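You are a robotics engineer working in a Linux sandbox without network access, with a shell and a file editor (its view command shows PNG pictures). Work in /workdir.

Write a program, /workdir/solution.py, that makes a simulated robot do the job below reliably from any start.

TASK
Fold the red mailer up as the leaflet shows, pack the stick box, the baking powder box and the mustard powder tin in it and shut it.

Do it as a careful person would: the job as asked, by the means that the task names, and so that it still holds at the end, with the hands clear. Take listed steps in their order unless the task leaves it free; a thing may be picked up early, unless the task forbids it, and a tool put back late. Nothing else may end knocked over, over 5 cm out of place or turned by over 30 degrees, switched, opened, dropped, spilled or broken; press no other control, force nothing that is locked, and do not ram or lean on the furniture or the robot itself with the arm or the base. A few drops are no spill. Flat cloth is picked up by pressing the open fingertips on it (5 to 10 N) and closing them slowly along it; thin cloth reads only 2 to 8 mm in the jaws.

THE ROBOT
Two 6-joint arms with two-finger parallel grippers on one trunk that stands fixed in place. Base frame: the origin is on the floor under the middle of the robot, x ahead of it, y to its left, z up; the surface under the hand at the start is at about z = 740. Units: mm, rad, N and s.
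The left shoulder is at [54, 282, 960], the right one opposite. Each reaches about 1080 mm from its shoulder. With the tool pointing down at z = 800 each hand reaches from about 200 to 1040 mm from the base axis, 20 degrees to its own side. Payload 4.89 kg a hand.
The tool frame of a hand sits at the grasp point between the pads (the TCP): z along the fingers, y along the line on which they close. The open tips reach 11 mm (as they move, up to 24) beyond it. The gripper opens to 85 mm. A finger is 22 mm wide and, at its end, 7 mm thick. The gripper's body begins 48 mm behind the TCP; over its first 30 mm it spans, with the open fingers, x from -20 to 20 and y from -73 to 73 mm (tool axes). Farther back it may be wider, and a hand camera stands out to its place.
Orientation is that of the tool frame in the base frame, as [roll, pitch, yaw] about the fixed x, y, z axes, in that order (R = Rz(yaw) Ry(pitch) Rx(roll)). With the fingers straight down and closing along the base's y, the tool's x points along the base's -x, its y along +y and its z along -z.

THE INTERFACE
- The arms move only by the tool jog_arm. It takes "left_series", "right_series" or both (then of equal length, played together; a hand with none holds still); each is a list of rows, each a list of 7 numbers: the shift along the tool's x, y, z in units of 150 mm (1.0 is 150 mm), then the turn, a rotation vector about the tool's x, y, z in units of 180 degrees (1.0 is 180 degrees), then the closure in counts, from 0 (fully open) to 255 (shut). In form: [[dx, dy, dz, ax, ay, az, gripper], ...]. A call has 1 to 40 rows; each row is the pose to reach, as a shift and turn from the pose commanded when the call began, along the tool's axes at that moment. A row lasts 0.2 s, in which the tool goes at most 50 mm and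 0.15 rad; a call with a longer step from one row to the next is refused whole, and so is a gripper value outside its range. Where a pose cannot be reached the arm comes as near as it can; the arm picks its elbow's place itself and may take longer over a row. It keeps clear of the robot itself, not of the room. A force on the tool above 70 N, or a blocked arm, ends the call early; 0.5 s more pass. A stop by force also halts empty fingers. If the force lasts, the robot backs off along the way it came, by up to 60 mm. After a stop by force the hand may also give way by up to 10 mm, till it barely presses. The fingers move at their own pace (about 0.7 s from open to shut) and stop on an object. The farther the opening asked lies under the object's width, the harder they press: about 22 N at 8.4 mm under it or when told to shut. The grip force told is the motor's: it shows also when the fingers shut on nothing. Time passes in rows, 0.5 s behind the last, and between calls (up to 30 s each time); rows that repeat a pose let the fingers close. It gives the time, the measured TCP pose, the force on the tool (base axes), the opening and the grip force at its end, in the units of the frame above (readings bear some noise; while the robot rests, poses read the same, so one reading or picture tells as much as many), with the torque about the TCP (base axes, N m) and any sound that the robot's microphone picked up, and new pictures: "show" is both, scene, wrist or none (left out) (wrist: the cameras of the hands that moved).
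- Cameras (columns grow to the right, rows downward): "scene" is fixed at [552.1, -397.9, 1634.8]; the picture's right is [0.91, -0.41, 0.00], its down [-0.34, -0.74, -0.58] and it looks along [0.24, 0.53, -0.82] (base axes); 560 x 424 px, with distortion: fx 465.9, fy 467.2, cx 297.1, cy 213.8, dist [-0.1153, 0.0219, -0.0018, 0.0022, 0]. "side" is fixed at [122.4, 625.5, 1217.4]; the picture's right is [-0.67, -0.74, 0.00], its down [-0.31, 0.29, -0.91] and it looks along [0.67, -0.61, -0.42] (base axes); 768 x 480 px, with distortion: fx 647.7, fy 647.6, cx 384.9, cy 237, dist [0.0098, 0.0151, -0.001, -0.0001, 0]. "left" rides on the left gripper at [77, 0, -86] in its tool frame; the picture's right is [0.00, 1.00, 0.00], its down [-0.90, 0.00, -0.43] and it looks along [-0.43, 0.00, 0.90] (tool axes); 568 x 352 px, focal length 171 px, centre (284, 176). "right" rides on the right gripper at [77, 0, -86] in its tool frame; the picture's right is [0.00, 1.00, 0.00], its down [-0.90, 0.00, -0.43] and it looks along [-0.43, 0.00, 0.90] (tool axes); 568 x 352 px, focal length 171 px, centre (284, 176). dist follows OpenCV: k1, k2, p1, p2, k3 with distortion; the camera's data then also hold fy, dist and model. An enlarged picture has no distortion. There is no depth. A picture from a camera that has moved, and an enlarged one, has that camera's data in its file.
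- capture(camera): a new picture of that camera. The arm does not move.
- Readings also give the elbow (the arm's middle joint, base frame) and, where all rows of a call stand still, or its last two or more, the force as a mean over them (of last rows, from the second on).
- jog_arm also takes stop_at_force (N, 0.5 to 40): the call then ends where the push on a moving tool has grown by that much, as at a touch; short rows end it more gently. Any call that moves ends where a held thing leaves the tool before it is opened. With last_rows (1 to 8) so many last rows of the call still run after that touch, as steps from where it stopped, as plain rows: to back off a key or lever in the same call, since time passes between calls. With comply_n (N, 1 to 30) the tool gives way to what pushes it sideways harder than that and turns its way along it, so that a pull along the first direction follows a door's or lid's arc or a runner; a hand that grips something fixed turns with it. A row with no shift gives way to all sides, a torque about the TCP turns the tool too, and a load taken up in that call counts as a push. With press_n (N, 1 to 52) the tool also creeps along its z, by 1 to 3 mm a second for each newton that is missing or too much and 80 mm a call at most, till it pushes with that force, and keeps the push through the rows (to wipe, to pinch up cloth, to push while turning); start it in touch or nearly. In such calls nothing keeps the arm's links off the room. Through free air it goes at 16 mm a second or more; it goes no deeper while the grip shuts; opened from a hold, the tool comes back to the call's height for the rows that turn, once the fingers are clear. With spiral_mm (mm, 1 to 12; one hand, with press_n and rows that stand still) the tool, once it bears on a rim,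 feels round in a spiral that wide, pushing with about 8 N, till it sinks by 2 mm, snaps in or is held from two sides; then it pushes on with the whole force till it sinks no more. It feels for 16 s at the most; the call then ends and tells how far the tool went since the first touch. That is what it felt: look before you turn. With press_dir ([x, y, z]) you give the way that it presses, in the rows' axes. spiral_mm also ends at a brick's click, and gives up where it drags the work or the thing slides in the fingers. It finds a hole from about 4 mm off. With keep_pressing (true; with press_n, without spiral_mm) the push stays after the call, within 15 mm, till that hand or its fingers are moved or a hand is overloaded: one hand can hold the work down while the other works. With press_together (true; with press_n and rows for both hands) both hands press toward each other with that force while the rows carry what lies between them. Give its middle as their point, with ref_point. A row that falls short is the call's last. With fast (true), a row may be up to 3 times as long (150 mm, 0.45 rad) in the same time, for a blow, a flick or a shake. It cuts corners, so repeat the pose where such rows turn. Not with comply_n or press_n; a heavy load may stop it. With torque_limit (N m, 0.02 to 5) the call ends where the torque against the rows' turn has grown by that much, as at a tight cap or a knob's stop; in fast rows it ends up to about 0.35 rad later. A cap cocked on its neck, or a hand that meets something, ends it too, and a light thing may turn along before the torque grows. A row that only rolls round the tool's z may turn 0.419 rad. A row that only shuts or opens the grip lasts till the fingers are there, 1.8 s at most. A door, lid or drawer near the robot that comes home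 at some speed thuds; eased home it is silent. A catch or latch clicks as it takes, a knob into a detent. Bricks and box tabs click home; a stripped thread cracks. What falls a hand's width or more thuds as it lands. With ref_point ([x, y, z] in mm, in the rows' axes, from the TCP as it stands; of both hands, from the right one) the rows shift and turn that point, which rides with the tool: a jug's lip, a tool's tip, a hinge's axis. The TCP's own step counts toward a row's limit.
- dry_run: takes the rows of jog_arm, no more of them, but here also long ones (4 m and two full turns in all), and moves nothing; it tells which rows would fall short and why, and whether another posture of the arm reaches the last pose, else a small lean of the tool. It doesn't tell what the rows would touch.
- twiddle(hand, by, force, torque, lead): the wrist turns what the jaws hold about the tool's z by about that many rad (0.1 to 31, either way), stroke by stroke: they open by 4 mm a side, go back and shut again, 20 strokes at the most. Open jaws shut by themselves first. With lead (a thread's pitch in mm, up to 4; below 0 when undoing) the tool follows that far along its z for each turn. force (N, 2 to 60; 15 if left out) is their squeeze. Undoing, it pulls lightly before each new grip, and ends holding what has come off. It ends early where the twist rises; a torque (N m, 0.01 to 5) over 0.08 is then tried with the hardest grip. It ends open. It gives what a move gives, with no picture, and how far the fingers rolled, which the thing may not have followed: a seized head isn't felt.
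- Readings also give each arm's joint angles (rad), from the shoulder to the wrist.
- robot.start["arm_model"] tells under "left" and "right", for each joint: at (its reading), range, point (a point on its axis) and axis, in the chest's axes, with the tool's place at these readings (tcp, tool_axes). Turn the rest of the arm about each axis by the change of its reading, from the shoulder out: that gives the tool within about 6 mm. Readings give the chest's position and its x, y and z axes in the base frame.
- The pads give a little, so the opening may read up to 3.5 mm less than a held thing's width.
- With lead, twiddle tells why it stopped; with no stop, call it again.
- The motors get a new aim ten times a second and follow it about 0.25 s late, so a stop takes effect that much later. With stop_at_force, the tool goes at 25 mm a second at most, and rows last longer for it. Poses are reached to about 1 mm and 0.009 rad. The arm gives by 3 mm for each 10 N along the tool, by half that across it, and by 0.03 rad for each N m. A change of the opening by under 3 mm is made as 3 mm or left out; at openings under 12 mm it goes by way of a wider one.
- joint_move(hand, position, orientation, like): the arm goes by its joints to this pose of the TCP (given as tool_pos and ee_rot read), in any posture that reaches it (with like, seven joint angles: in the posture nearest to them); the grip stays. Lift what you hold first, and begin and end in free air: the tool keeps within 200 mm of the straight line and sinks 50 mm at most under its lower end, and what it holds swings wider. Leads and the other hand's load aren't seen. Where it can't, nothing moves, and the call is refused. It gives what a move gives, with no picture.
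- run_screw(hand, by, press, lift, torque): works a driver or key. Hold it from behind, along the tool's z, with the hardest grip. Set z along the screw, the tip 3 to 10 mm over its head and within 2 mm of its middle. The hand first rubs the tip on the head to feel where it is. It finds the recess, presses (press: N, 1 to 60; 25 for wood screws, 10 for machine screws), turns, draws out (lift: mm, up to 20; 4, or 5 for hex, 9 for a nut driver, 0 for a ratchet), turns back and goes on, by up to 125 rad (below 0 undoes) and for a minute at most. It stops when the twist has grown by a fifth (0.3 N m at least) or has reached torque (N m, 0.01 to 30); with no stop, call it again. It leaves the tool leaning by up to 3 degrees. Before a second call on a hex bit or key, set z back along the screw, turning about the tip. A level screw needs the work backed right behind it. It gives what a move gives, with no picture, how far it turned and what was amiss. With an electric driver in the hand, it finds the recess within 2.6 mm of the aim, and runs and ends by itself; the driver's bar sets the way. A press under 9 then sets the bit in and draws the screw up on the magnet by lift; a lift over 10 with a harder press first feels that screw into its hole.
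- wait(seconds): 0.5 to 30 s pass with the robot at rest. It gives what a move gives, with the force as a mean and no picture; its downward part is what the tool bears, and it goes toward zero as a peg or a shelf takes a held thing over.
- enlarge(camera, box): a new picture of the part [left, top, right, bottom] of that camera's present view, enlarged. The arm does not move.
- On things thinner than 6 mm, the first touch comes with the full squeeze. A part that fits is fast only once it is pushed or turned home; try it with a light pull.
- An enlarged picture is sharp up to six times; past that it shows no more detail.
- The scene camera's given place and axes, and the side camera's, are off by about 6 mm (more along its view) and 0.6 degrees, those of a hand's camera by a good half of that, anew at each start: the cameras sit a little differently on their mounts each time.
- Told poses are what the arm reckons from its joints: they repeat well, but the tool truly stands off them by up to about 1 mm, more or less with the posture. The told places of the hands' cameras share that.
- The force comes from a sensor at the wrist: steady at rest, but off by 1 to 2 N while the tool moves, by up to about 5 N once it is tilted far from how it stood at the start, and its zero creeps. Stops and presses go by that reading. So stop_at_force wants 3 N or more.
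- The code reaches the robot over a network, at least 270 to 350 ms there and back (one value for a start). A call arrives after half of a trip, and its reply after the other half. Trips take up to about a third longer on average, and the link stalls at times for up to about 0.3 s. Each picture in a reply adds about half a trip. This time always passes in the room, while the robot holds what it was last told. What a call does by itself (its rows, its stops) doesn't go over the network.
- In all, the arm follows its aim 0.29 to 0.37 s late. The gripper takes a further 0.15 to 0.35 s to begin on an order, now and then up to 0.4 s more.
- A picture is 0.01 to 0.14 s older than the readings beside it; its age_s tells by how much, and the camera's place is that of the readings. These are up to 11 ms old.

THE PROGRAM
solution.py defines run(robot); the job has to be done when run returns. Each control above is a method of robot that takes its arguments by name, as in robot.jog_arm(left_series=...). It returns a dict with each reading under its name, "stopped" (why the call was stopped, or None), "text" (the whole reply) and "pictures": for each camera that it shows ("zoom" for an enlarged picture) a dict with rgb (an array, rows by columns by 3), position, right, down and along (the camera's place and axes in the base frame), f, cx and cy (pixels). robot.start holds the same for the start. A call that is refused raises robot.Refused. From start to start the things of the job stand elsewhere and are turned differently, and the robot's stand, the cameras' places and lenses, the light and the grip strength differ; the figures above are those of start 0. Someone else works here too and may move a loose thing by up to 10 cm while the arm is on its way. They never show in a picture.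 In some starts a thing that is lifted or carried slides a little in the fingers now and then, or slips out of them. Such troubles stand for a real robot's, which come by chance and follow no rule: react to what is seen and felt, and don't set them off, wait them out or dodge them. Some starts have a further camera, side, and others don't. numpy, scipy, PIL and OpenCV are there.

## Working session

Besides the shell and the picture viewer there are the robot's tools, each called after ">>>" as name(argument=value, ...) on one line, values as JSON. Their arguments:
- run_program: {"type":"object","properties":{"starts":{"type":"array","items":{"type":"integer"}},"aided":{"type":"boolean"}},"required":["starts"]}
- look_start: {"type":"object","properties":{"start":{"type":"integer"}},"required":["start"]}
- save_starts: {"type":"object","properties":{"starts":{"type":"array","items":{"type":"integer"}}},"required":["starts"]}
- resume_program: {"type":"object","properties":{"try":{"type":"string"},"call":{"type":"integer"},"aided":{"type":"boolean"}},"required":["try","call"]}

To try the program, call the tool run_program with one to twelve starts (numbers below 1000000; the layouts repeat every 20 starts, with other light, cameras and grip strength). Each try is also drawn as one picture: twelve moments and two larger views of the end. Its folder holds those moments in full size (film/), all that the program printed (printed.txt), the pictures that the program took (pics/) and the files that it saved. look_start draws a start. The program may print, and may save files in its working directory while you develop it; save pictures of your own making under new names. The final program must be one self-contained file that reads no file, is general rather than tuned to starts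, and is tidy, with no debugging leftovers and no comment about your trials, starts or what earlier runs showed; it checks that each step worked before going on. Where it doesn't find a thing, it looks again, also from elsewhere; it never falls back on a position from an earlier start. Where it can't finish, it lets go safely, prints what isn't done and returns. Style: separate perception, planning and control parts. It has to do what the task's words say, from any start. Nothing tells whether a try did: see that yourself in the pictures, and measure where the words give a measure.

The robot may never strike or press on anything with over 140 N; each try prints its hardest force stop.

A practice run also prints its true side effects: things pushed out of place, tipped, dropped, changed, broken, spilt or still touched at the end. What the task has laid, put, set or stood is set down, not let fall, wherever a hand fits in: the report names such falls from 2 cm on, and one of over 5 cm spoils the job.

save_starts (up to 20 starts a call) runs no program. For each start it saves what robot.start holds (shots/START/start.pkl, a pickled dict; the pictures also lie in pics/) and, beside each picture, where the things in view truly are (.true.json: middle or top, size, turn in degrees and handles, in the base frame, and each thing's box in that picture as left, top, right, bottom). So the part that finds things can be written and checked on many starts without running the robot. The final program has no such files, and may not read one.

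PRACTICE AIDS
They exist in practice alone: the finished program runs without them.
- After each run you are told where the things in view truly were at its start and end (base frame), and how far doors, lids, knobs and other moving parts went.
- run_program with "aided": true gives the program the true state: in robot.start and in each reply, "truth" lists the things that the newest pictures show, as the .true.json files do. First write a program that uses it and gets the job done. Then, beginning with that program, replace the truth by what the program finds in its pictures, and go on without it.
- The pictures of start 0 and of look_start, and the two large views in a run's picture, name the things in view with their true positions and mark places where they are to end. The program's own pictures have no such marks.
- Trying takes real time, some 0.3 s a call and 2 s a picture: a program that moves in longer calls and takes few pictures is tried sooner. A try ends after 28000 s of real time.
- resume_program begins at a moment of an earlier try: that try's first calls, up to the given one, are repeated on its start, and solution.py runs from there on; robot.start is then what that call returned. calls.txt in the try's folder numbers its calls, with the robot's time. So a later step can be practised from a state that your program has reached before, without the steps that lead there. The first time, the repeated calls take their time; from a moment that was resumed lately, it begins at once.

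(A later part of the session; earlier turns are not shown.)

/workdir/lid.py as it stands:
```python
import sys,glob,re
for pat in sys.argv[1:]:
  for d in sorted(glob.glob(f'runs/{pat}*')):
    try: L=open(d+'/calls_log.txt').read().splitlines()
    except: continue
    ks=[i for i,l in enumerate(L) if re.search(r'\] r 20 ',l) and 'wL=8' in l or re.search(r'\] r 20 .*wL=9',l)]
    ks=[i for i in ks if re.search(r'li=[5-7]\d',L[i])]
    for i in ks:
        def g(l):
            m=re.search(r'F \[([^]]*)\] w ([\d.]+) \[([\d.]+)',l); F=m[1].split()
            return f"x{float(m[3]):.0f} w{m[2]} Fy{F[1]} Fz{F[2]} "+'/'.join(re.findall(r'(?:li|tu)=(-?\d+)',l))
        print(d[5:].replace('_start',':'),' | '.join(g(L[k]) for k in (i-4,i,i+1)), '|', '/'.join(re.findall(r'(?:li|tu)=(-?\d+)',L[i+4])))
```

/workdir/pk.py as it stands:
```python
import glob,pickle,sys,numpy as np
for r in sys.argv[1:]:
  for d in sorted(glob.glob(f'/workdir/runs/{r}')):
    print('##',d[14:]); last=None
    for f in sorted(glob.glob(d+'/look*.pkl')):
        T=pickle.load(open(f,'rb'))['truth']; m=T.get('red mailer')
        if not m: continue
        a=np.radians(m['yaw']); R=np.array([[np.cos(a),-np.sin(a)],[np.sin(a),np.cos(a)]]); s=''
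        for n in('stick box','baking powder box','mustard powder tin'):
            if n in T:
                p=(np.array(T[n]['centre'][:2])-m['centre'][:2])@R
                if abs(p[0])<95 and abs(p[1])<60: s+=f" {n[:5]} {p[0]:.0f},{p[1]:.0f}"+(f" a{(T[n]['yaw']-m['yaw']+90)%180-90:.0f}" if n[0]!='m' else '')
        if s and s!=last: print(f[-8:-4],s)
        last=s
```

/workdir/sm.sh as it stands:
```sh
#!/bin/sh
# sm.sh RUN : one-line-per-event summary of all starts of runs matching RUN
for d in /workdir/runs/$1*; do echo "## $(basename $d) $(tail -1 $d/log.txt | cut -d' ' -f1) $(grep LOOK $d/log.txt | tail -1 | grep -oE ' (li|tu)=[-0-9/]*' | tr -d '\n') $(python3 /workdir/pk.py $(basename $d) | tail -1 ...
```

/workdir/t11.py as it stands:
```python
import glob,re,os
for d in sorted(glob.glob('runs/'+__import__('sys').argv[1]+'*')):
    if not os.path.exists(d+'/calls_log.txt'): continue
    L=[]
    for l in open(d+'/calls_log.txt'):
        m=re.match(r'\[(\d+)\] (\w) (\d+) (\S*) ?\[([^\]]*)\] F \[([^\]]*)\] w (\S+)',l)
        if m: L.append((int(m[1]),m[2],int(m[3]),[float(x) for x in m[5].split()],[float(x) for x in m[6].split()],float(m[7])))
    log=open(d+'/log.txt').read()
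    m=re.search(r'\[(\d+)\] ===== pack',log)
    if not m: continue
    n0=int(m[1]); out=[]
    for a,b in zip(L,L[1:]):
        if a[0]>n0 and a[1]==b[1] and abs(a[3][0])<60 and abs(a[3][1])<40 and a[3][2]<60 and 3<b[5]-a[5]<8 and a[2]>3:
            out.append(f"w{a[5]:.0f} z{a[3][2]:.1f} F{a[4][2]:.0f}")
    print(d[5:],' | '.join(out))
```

>>> run_program(starts=[42,49,50,51,53,54], aided=true)

```text
start 42: the program ran to its end; ended at 1128 s after 434 calls; force stops 0; side effects: none; picture: runs/087_start42/film.png
truly, at the start (base frame, mm): red mailer middle [572.0, 24.0, 741.0], turned 70.0 degrees; stick box middle [536.0, 350.0, 749.0], turned 67.0 degrees; red mailer inside top [568.0, 25.0, 743.0], turned 70.0 degrees; baking powder box middle [435.0, -341.0, 749.0], turned -1.0 degrees; mustard powder tin middle [566.0, -306.0, 749.0], turned -156.0 degrees; red mailer right outer wall middle [618.0, 148.0, 741.0], turned to -0.0 degrees (shut 90.0, open 0.0); red mailer right wall top middle [630.0, 182.0, 741.0], turned to 0.0 degrees (shut 90.0, open 0.0); red mailer right inner wall middle [643.0, 216.0, 741.0], turned to 0.0 degrees (shut 90.0, open 0.0); red mailer right back ear middle [530.0, 167.0, 741.0], turned to 0.0 degrees (shut 90.0, open 0.0); red mailer right front ear middle [697.0, 106.0, 741.0], turned to -0.0 degrees (shut 90.0, open 0.0); red mailer back wall middle [487.0, 55.0, 741.0], turned to -0.0 degrees (shut 90.0, open 0.0); red mailer right lid wing middle [443.0, 190.0, 741.0], turned to 0.0 degrees (shut 90.0, open 0.0); red mailer left inner wall middle [501.0, -169.0, 741.0], turned to 0.0 degrees (shut 90.0, open 0.0); red mailer front wall middle [656.0, -7.0, 741.0], turned to 0.0 degrees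 (shut 90.0, open 0.0); red mailer left wall top middle [514.0, -135.0, 741.0], turned to 0.0 degrees (shut 90.0, open 0.0); red mailer left front ear middle [614.0, -120.0, 741.0], turned to -0.0 degrees (shut 90.0, open 0.0)
truly, at the end (base frame, mm): red mailer middle [529.0, -2.0, 741.0], turned -88.0 degrees; stick box middle [561.0, -6.0, 752.0], turned -89.0 degrees; red mailer inside top [533.0, -2.0, 743.0], turned -88.0 degrees; baking powder box middle [511.0, -48.0, 752.0], turned 91.0 degrees; mustard powder tin middle [508.0, 37.0, 752.0], turned -127.0 degrees
truly, parts that move: red mailer right outer wall turns from 90 (shut) to 0 (open) degrees: -0 at the start, -0 to 90.7 on the way, 89.6 at the end; red mailer right wall top turns from 90 (shut) to 0 (open) degrees: 0 at the start, -2.2 to 93.9 on the way, 91 at the end; red mailer right inner wall turns from 90 (shut) to 0 (open) degrees: 0 at the start, 0 to 136.4 on the way, 88.4 at the end; red mailer right back ear turns from 90 (shut) to 0 (open) degrees: 0 at the start, -16 to 160.3 on the way, 89.5 at the end; red mailer right front ear turns from 90 (shut) to 0 (open) degrees: -0 at the start, -12.7 to 161.7 on the way, 89.5 at the end; red mailer back wall turns from 90 (shut) to 0 (open) degrees: -0 at the start, -0.1 to 147.1 on the way, 91.1 at the end; red mailer right lid wing turns from 90 (shut) to 0 (open) degrees: 0 at the start, 0 to 171.7 on the way, 90.1 at the end; red mailer left inner wall turns from 90 (shut) to 0 (open) degrees: 0 at the start, 0 to 136.7 on the way, 89.3 at the end
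The mailer is folded, packed and shut.

start 49: the program ran to its end; ended at 1133 s after 440 calls; force stops 0; side effects: none; picture: runs/087_start49/film.png
truly, at the start (base frame, mm): red mailer middle [562.0, -135.0, 741.0], turned -78.0 degrees; stick box middle [509.0, 247.0, 749.0], turned 169.0 degrees; red mailer inside top [566.0, -134.0, 743.0], turned -78.0 degrees; baking powder box middle [665.0, -482.0, 749.0], turned -24.0 degrees; mustard powder tin middle [757.0, -362.0, 749.0], turned 171.0 degrees; red mailer left back ear middle [625.0, 1.0, 741.0], turned to 0.0 degrees (shut 90.0, open 0.0); red mailer left lid wing middle [714.0, 11.0, 741.0], turned to 0.0 degrees (shut 90.0, open 0.0); red mailer left inner wall middle [521.0, 66.0, 741.0], turned to 0.0 degrees (shut 90.0, open 0.0); red mailer left wall top middle [528.0, 31.0, 741.0], turned to 0.0 degrees (shut 90.0, open 0.0); red mailer left outer wall middle [536.0, -5.0, 741.0], turned to -0.0 degrees (shut 90.0, open 0.0); red mailer right inner wall middle [603.0, -336.0, 741.0], turned to 0.0 degrees (shut 90.0, open 0.0); red mailer back wall middle [650.0, -117.0, 741.0], turned to -0.0 degrees (shut 90.0, open 0.0); red mailer lid middle [737.0, -99.0, 741.0], turned to -0.0 degrees (shut 90.0, open 0.0); red mailer right wall top middle [596.0, -300.0, 741.0], turned to 0.0 degrees (shut 90.0, open 0.0); red mailer left front ear middle [451.0, -35.0, 741.0], turned to -0.0 degrees (shut 90.0, open 0.0); red mailer tuck flap middle [820.0, -82.0, 741.0], turned to -0.0 degrees (shut 90.0, open 0.0)
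truly, at the end (base frame, mm): red mailer middle [568.0, 1.0, 741.0], turned -88.0 degrees; stick box middle [599.0, -3.0, 752.0], turned 92.0 degrees; red mailer inside top [571.0, 1.0, 743.0], turned -88.0 degrees; baking powder box middle [550.0, -46.0, 752.0], turned -89.0 degrees; mustard powder tin middle [546.0, 39.0, 752.0], turned -166.0 degrees
truly, parts that move: red mailer left back ear turns from 90 (shut) to 0 (open) degrees: 0 at the start, -16.3 to 161 on the way, 89.5 at the end; red mailer left lid wing turns from 90 (shut) to 0 (open) degrees: 0 at the start, -2.2 to 168.9 on the way, 89.1 at the end; red mailer left inner wall turns from 90 (shut) to 0 (open) degrees: 0 at the start, -0.4 to 137 on the way, 89.7 at the end; red mailer left wall top turns from 90 (shut) to 0 (open) degrees: 0 at the start, -2.2 to 94.5 on the way, 89.7 at the end; red mailer left outer wall turns from 90 (shut) to 0 (open) degrees: -0 at the start, -0 to 90.5 on the way, 89.6 at the end; red mailer right inner wall turns from 90 (shut) to 0 (open) degrees: 0 at the start, 0 to 136.1 on the way, 88.5 at the end; red mailer back wall turns from 90 (shut) to 0 (open) degrees: -0 at the start, -0.1 to 146.3 on the way, 91.1 at the end; red mailer lid turns from 90 (shut) to 0 (open) degrees: -0 at the start, -34.8 to 91.3 on the way, 91.3 at the end
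The mailer is folded, packed and shut.

start 50: the program ran to its end; ended at 1143 s after 437 calls; force stops 0; side effects: none; picture: runs/087_start50/film.png
truly, at the start (base frame, mm): red mailer middle [683.0, -107.0, 741.0], turned -67.0 degrees; stick box middle [745.0, 204.0, 749.0], turned 34.0 degrees; red mailer inside top [687.0, -106.0, 743.0], turned -67.0 degrees; baking powder box middle [738.0, -502.0, 749.0], turned 108.0 degrees; mustard powder tin middle [885.0, -354.0, 749.0], turned -176.0 degrees; red mailer left wall top middle [618.0, 48.0, 741.0], turned to 0.0 degrees (shut 90.0, open 0.0); red mailer left inner wall middle [604.0, 82.0, 741.0], turned to 0.0 degrees (shut 90.0, open 0.0); red mailer left outer wall middle [632.0, 14.0, 741.0], turned to -0.0 degrees (shut 90.0, open 0.0); red mailer left back ear middle [718.0, 38.0, 741.0], turned to 0.0 degrees (shut 90.0, open 0.0); red mailer left front ear middle [555.0, -31.0, 741.0], turned to -0.0 degrees (shut 90.0, open 0.0); red mailer left lid wing middle [804.0, 65.0, 741.0], turned to 0.0 degrees (shut 90.0, open 0.0); red mailer back wall middle [766.0, -73.0, 741.0], turned to -0.0 degrees (shut 90.0, open 0.0); red mailer right front ear middle [647.0, -252.0, 741.0], turned to -0.0 degrees (shut 90.0, open 0.0); red mailer front wall middle [600.0, -142.0, 741.0], turned to 0.0 degrees (shut 90.0, open 0.0); red mailer lid middle [848.0, -39.0, 741.0], turned to -0.0 degrees (shut 90.0, open 0.0); red mailer right outer wall middle [734.0, -229.0, 741.0], turned to -0.0 degrees (shut 90.0, open 0.0)
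truly, at the end (base frame, mm): red mailer middle [610.0, -5.0, 741.0], turned -88.0 degrees; stick box middle [642.0, -10.0, 752.0], turned -89.0 degrees; red mailer inside top [614.0, -5.0, 743.0], turned -88.0 degrees; baking powder box middle [589.0, -51.0, 752.0], turned 90.0 degrees; mustard powder tin middle [586.0, 34.0, 752.0], turned -168.0 degrees
truly, parts that move: red mailer left wall top turns from 90 (shut) to 0 (open) degrees: 0 at the start, -2.3 to 94.1 on the way, 89.4 at the end; red mailer left inner wall turns from 90 (shut) to 0 (open) degrees: 0 at the start, 0 to 136.2 on the way, 90 at the end; red mailer left outer wall turns from 90 (shut) to 0 (open) degrees: -0 at the start, -0 to 90.4 on the way, 89.6 at the end; red mailer left back ear turns from 90 (shut) to 0 (open) degrees: 0 at the start, -18.1 to 161.1 on the way, 89.5 at the end; red mailer left front ear turns from 90 (shut) to 0 (open) degrees: -0 at the start, -12.1 to 162.3 on the way, 89.5 at the end; red mailer left lid wing turns from 90 (shut) to 0 (open) degrees: 0 at the start, -1.9 to 166.3 on the way, 89.1 at the end; red mailer back wall turns from 90 (shut) to 0 (open) degrees: -0 at the start, -0.1 to 146.8 on the way, 91.1 at the end; red mailer right front ear turns from 90 (shut) to 0 (open) degrees: -0 at the start, -12.3 to 160.8 on the way, 89.5 at the end
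clear the way: the stick box slipped in the fingers
The mailer is folded, packed and shut.

start 51: the program ran to its end; ended at 1179 s after 450 calls; force stops 0; side effects: none; picture: runs/087_start51/film.png
truly, at the start (base frame, mm): red mailer middle [641.0, -108.0, 741.0], turned 22.0 degrees; stick box middle [614.0, 343.0, 749.0], turned -33.0 degrees; red mailer inside top [640.0, -104.0, 743.0], turned 22.0 degrees; baking powder box middle [683.0, -405.0, 749.0], turned -168.0 degrees; mustard powder tin middle [684.0, -307.0, 749.0], turned 41.0 degrees; red mailer tuck flap middle [544.0, 137.0, 741.0], turned to -0.0 degrees (shut 90.0, open 0.0); red mailer lid middle [575.0, 58.0, 741.0], turned to -0.0 degrees (shut 90.0, open 0.0); red mailer left front ear middle [562.0, -235.0, 741.0], turned to -0.0 degrees (shut 90.0, open 0.0); red mailer left lid wing middle [471.0, 16.0, 741.0], turned to 0.0 degrees (shut 90.0, open 0.0); red mailer right lid wing middle [679.0, 99.0, 741.0], turned to 0.0 degrees (shut 90.0, open 0.0); red mailer back wall middle [608.0, -24.0, 741.0], turned to -0.0 degrees (shut 90.0, open 0.0); red mailer left inner wall middle [450.0, -184.0, 741.0], turned to 0.0 degrees (shut 90.0, open 0.0); red mailer left wall top middle [484.0, -170.0, 741.0], turned to 0.0 degrees (shut 90.0, open 0.0); red mailer left outer wall middle [518.0, -157.0, 741.0], turned to -0.0 degrees (shut 90.0, open 0.0); red mailer left back ear middle [497.0, -70.0, 741.0], turned to 0.0 degrees (shut 90.0, open 0.0); red mailer right back ear middle [720.0, 19.0, 741.0], turned to 0.0 degrees (shut 90.0, open 0.0)
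truly, at the end (base frame, mm): red mailer middle [576.0, -1.0, 741.0], turned -88.0 degrees; stick box middle [607.0, -5.0, 752.0], turned -88.0 degrees; red mailer inside top [580.0, -1.0, 743.0], turned -88.0 degrees; baking powder box middle [557.0, -47.0, 752.0], turned -90.0 degrees; mustard powder tin middle [555.0, 38.0, 752.0], turned 41.0 degrees
truly, parts that move: red mailer tuck flap turns from 90 (shut) to 0 (open) degrees: -0 at the start, -0 to 117.4 on the way, 88.3 at the end; red mailer lid turns from 90 (shut) to 0 (open) degrees: -0 at the start, -34.6 to 91.3 on the way, 91.3 at the end; red mailer left front ear turns from 90 (shut) to 0 (open) degrees: -0 at the start, -11.5 to 162.8 on the way, 89.5 at the end; red mailer left lid wing turns from 90 (shut) to 0 (open) degrees: 0 at the start, -2.1 to 168.8 on the way, 89.1 at the end; red mailer right lid wing turns from 90 (shut) to 0 (open) degrees: 0 at the start, -0.2 to 171.1 on the way, 89.9 at the end; red mailer back wall turns from 90 (shut) to 0 (open) degrees: -0 at the start, -0.1 to 146.8 on the way, 91.1 at the end; red mailer left inner wall turns from 90 (shut) to 0 (open) degrees: 0 at the start, 0 to 136.2 on the way, 89.9 at the end; red mailer left wall top turns from 90 (shut) to 0 (open) degrees: 0 at the start, -2.2 to 94.2 on the way, 89.5 at the end
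pack the things: the baking powder box slipped in the fingers
shut the lid: the lid doesn't stay shut
The mailer is folded, packed and shut.

start 53: the program ran to its end; ended at 1120 s after 429 calls; force stops 0; side effects: none; picture: runs/087_start53/film.png
truly, at the start (base frame, mm): red mailer middle [641.0, 133.0, 741.0], turned -107.0 degrees; stick box middle [873.0, 434.0, 749.0], turned -10.0 degrees; red mailer inside top [645.0, 132.0, 743.0], turned -107.0 degrees; baking powder box middle [778.0, -130.0, 749.0], turned -101.0 degrees; mustard powder tin middle [647.0, -250.0, 749.0], turned 103.0 degrees; red mailer left wall top middle [690.0, 294.0, 741.0], turned to 0.0 degrees (shut 90.0, open 0.0); red mailer left inner wall middle [701.0, 329.0, 741.0], turned to 0.0 degrees (shut 90.0, open 0.0); red mailer left outer wall middle [679.0, 259.0, 741.0], turned to -0.0 degrees (shut 90.0, open 0.0); red mailer left front ear middle [591.0, 273.0, 741.0], turned to -0.0 degrees (shut 90.0, open 0.0); red mailer right inner wall middle [581.0, -63.0, 741.0], turned to 0.0 degrees (shut 90.0, open 0.0); red mailer left back ear middle [761.0, 222.0, 741.0], turned to 0.0 degrees (shut 90.0, open 0.0); red mailer right wall top middle [592.0, -29.0, 741.0], turned to 0.0 degrees (shut 90.0, open 0.0); red mailer right outer wall middle [603.0, 7.0, 741.0], turned to -0.0 degrees (shut 90.0, open 0.0); red mailer front wall middle [555.0, 159.0, 741.0], turned to 0.0 degrees (shut 90.0, open 0.0); red mailer right front ear middle [521.0, 44.0, 741.0], turned to -0.0 degrees (shut 90.0, open 0.0); red mailer back wall middle [727.0, 107.0, 741.0], turned to -0.0 degrees (shut 90.0, open 0.0)
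truly, at the end (base frame, mm): red mailer middle [603.0, 3.0, 741.0], turned -86.0 degrees; stick box middle [634.0, 0.0, 752.0], turned 94.0 degrees; red mailer inside top [607.0, 3.0, 743.0], turned -86.0 degrees; baking powder box middle [584.0, -43.0, 752.0], turned -86.0 degrees; mustard powder tin middle [578.0, 41.0, 752.0], turned 129.0 degrees
truly, parts that move: red mailer left wall top turns from 90 (shut) to 0 (open) degrees: 0 at the start, -2.2 to 94 on the way, 89.8 at the end; red mailer left inner wall turns from 90 (shut) to 0 (open) degrees: 0 at the start, 0 to 135.1 on the way, 89.6 at the end; red mailer left outer wall turns from 90 (shut) to 0 (open) degrees: -0 at the start, -0 to 90.5 on the way, 89.6 at the end; red mailer left front ear turns from 90 (shut) to 0 (open) degrees: -0 at the start, -12.9 to 162 on the way, 89.5 at the end; red mailer right inner wall turns from 90 (shut) to 0 (open) degrees: 0 at the start, 0 to 137.3 on the way, 88.5 at the end; red mailer left back ear turns from 90 (shut) to 0 (open) degrees: 0 at the start, -15.2 to 159.4 on the way, 89.5 at the end; red mailer right wall top turns from 90 (shut) to 0 (open) degrees: 0 at the start, -2.2 to 94 on the way, 90.9 at the end; red mailer right outer wall turns from 90 (shut) to 0 (open) degrees: -0 at the start, -0 to 90.5 on the way, 89.6 at the end
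The mailer is folded, packed and shut.

start 54: the program ran to its end; ended at 1119 s after 419 calls; force stops 0; side effects: none; picture: runs/087_start54/film.png
truly, at the start (base frame, mm): red mailer middle [797.0, -51.0, 741.0], turned 106.0 degrees; stick box middle [818.0, 357.0, 749.0], turned 171.0 degrees; red mailer inside top [794.0, -52.0, 743.0], turned 106.0 degrees; baking powder box middle [817.0, -434.0, 749.0], turned 171.0 degrees; mustard powder tin middle [697.0, -380.0, 749.0], turned 0.0 degrees; red mailer right lid wing middle [595.0, 8.0, 741.0], turned to 0.0 degrees (shut 90.0, open 0.0); red mailer right back ear middle [680.0, 41.0, 741.0], turned to 0.0 degrees (shut 90.0, open 0.0); red mailer right inner wall middle [742.0, 146.0, 741.0], turned to 0.0 degrees (shut 90.0, open 0.0); red mailer right wall top middle [752.0, 112.0, 741.0], turned to 0.0 degrees (shut 90.0, open 0.0); red mailer left lid wing middle [656.0, -207.0, 741.0], turned to 0.0 degrees (shut 90.0, open 0.0); red mailer right outer wall middle [762.0, 76.0, 741.0], turned to -0.0 degrees (shut 90.0, open 0.0); red mailer lid middle [626.0, -99.0, 741.0], turned to -0.0 degrees (shut 90.0, open 0.0); red mailer tuck flap middle [544.0, -122.0, 741.0], turned to -0.0 degrees (shut 90.0, open 0.0); red mailer left back ear middle [745.0, -191.0, 741.0], turned to 0.0 degrees (shut 90.0, open 0.0); red mailer left inner wall middle [853.0, -249.0, 741.0], turned to 0.0 degrees (shut 90.0, open 0.0); red mailer back wall middle [711.0, -75.0, 741.0], turned to -0.0 degrees (shut 90.0, open 0.0)
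truly, at the end (base frame, mm): red mailer middle [652.0, -13.0, 741.0], turned -95.0 degrees; stick box middle [683.0, -20.0, 752.0], turned 85.0 degrees; red mailer inside top [656.0, -13.0, 743.0], turned -95.0 degrees; baking powder box middle [629.0, -56.0, 752.0], turned -96.0 degrees; mustard powder tin middle [635.0, 27.0, 752.0], turned -3.0 degrees
truly, parts that move: red mailer right lid wing turns from 90 (shut) to 0 (open) degrees: 0 at the start, -2.2 to 170.2 on the way, 89.1 at the end; red mailer right back ear turns from 90 (shut) to 0 (open) degrees: 0 at the start, -13.9 to 157.9 on the way, 89.5 at the end; red mailer right inner wall turns from 90 (shut) to 0 (open) degrees: 0 at the start, 0 to 136.1 on the way, 88.2 at the end; red mailer right wall top turns from 90 (shut) to 0 (open) degrees: 0 at the start, -2.2 to 94.4 on the way, 91.1 at the end; red mailer left lid wing turns from 90 (shut) to 0 (open) degrees: 0 at the start, -1.4 to 169.1 on the way, 89.1 at the end; red mailer right outer wall turns from 90 (shut) to 0 (open) degrees: -0 at the start, -0 to 90.5 on the way, 89.6 at the end; red mailer lid turns from 90 (shut) to 0 (open) degrees: -0 at the start, -34.4 to 91.4 on the way, 91.3 at the end; red mailer tuck flap turns from 90 (shut) to 0 (open) degrees: -0 at the start, -0 to 111.9 on the way, 88.3 at the end
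The mailer is folded, packed and shut.
```

```bash
cd /workdir; ./sm.sh 087; python3 lid.py 087; python3 t11.py 087
```

```text
## 087_start42 [433]  li=91/91 tu=88/88 0433  stick 5,32 a-1 bakin 45,-20 a-1 musta -40,-20 | The mailer is folded, packed and shut.|
## 087_start49 [439]  li=91/91 tu=88/88 0439  stick 5,31 a0 bakin 46,-20 a-1 musta -39,-21 | The mailer is folded, packed and shut.|
## 087_start50 [436]  li=90/91 tu=100/88 0436  stick 6,32 a-1 bakin 45,-23 a-2 musta -40,-23 | clear the way: the stick box slipped in the fingers|The mailer is folded, packed and shut.|
[60] TROUBLE park the stick box slipped in the fingers
## 087_start51 [449]  li=90/91 tu=88/88 0449  stick 5,31 a0 bakin 45,-21 a-2 musta -40,-20 | pack the things: the baking powder box slipped in the fingers|shut the lid: the lid doesn't stay shut|The mailer is folded, packed and shut.|
[369] TROUBLE put_in the baking powder box slipped in the fingers
## 087_start53 [428]  li=91/91 tu=88/88 0428  stick 5,31 a0 bakin 45,-22 a0 musta -40,-22 | The mailer is folded, packed and shut.|
## 087_start54 [418]  li=91/91 tu=88/88 0418  stick 4,31 a0 bakin 45,-19 a-1 musta -38,-20 | The mailer is folded, packed and shut.|
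087:42 x528 w44.8 Fy-1.4 Fz3.5 14/113 | x525 w39.2 Fy0.7 Fz3.3 61/121 | x530 w42.0 Fy-0.2 Fz3.3 76/101 | 91/88
087:49 x567 w44.4 Fy-2.5 Fz3.8 15/112 | x566 w40.3 Fy1.5 Fz4.4 62/116 | x569 w43.9 Fy-0.8 Fz3.8 76/101 | 91/88
087:50 x608 w46.1 Fy-0.9 Fz4.4 15/114 | x609 w39.7 Fy-0.8 Fz2.4 63/115 | x610 w36.8 Fy0.3 Fz2. 65/118 | 91/88
087:51 x577 w44.0 Fy-1.3 Fz2.9 15/113 | x574 w40.3 Fy0.2 Fz1.4 62/117 | x578 w44.0 Fy-1. Fz1. 76/101 | 91/88
087:54 x646 w44.8 Fy-2.7 Fz3.4 14/112 | x653 w37.4 Fy-1.1 Fz1.5 66/105 | x653 w38.9 Fy-2.5 Fz3.1 65/105 | 91/88
087_start42 w35 z31.0 F2 | w75 z21.6 F2 | w51 z31.2 F-0
087_start49 w35 z31.0 F2 | w75 z18.0 F1 | w50 z29.9 F1
087_start50 w35 z31.2 F2 | w75 z21.3 F1 | w50 z31.6 F2
087_start51 w36 z30.9 F0 | w75 z20.3 F1 | w51 z31.1 F0
087_start53 w36 z29.7 F-0 | w75 z20.5 F0 | w50 z30.9 F-2
087_start54 w36 z31.0 F2 | w75 z21.0 F1 | w51 z31.7 F2
```

```bash
cd /workdir; ls; wc -l src/*
```

```text
am.py
build.py
cl.sh
d1.py
d2.py
dev.py
dry.py
e_.py
ed.py
exp.py
geo.py
he.sh
kin.py
lay.py
lg.sh
lib0.py
lib1.py
lid.py
lk.py
mk.sh
model0.py
ov.py
peek.py
pics
pk.py
pr.sh
rect.py
runs
shots
sm.sh
solution.py
src
src_v1
start0
summ.py
t1.py
t10.py
t11.py
t12.py
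t2.py
t3.py
t4.py
t5.py
t6.py
t7.py
t8.py
t9.py
view.py
x.py
  105 src/a_geometry.py
  173 src/b_mailer.py
   96 src/c_arm.py
  296 src/d_perception.py
  416 src/e_planning.py
  390 src/f_control.py
  534 src/g_job.py
 2010 total
```

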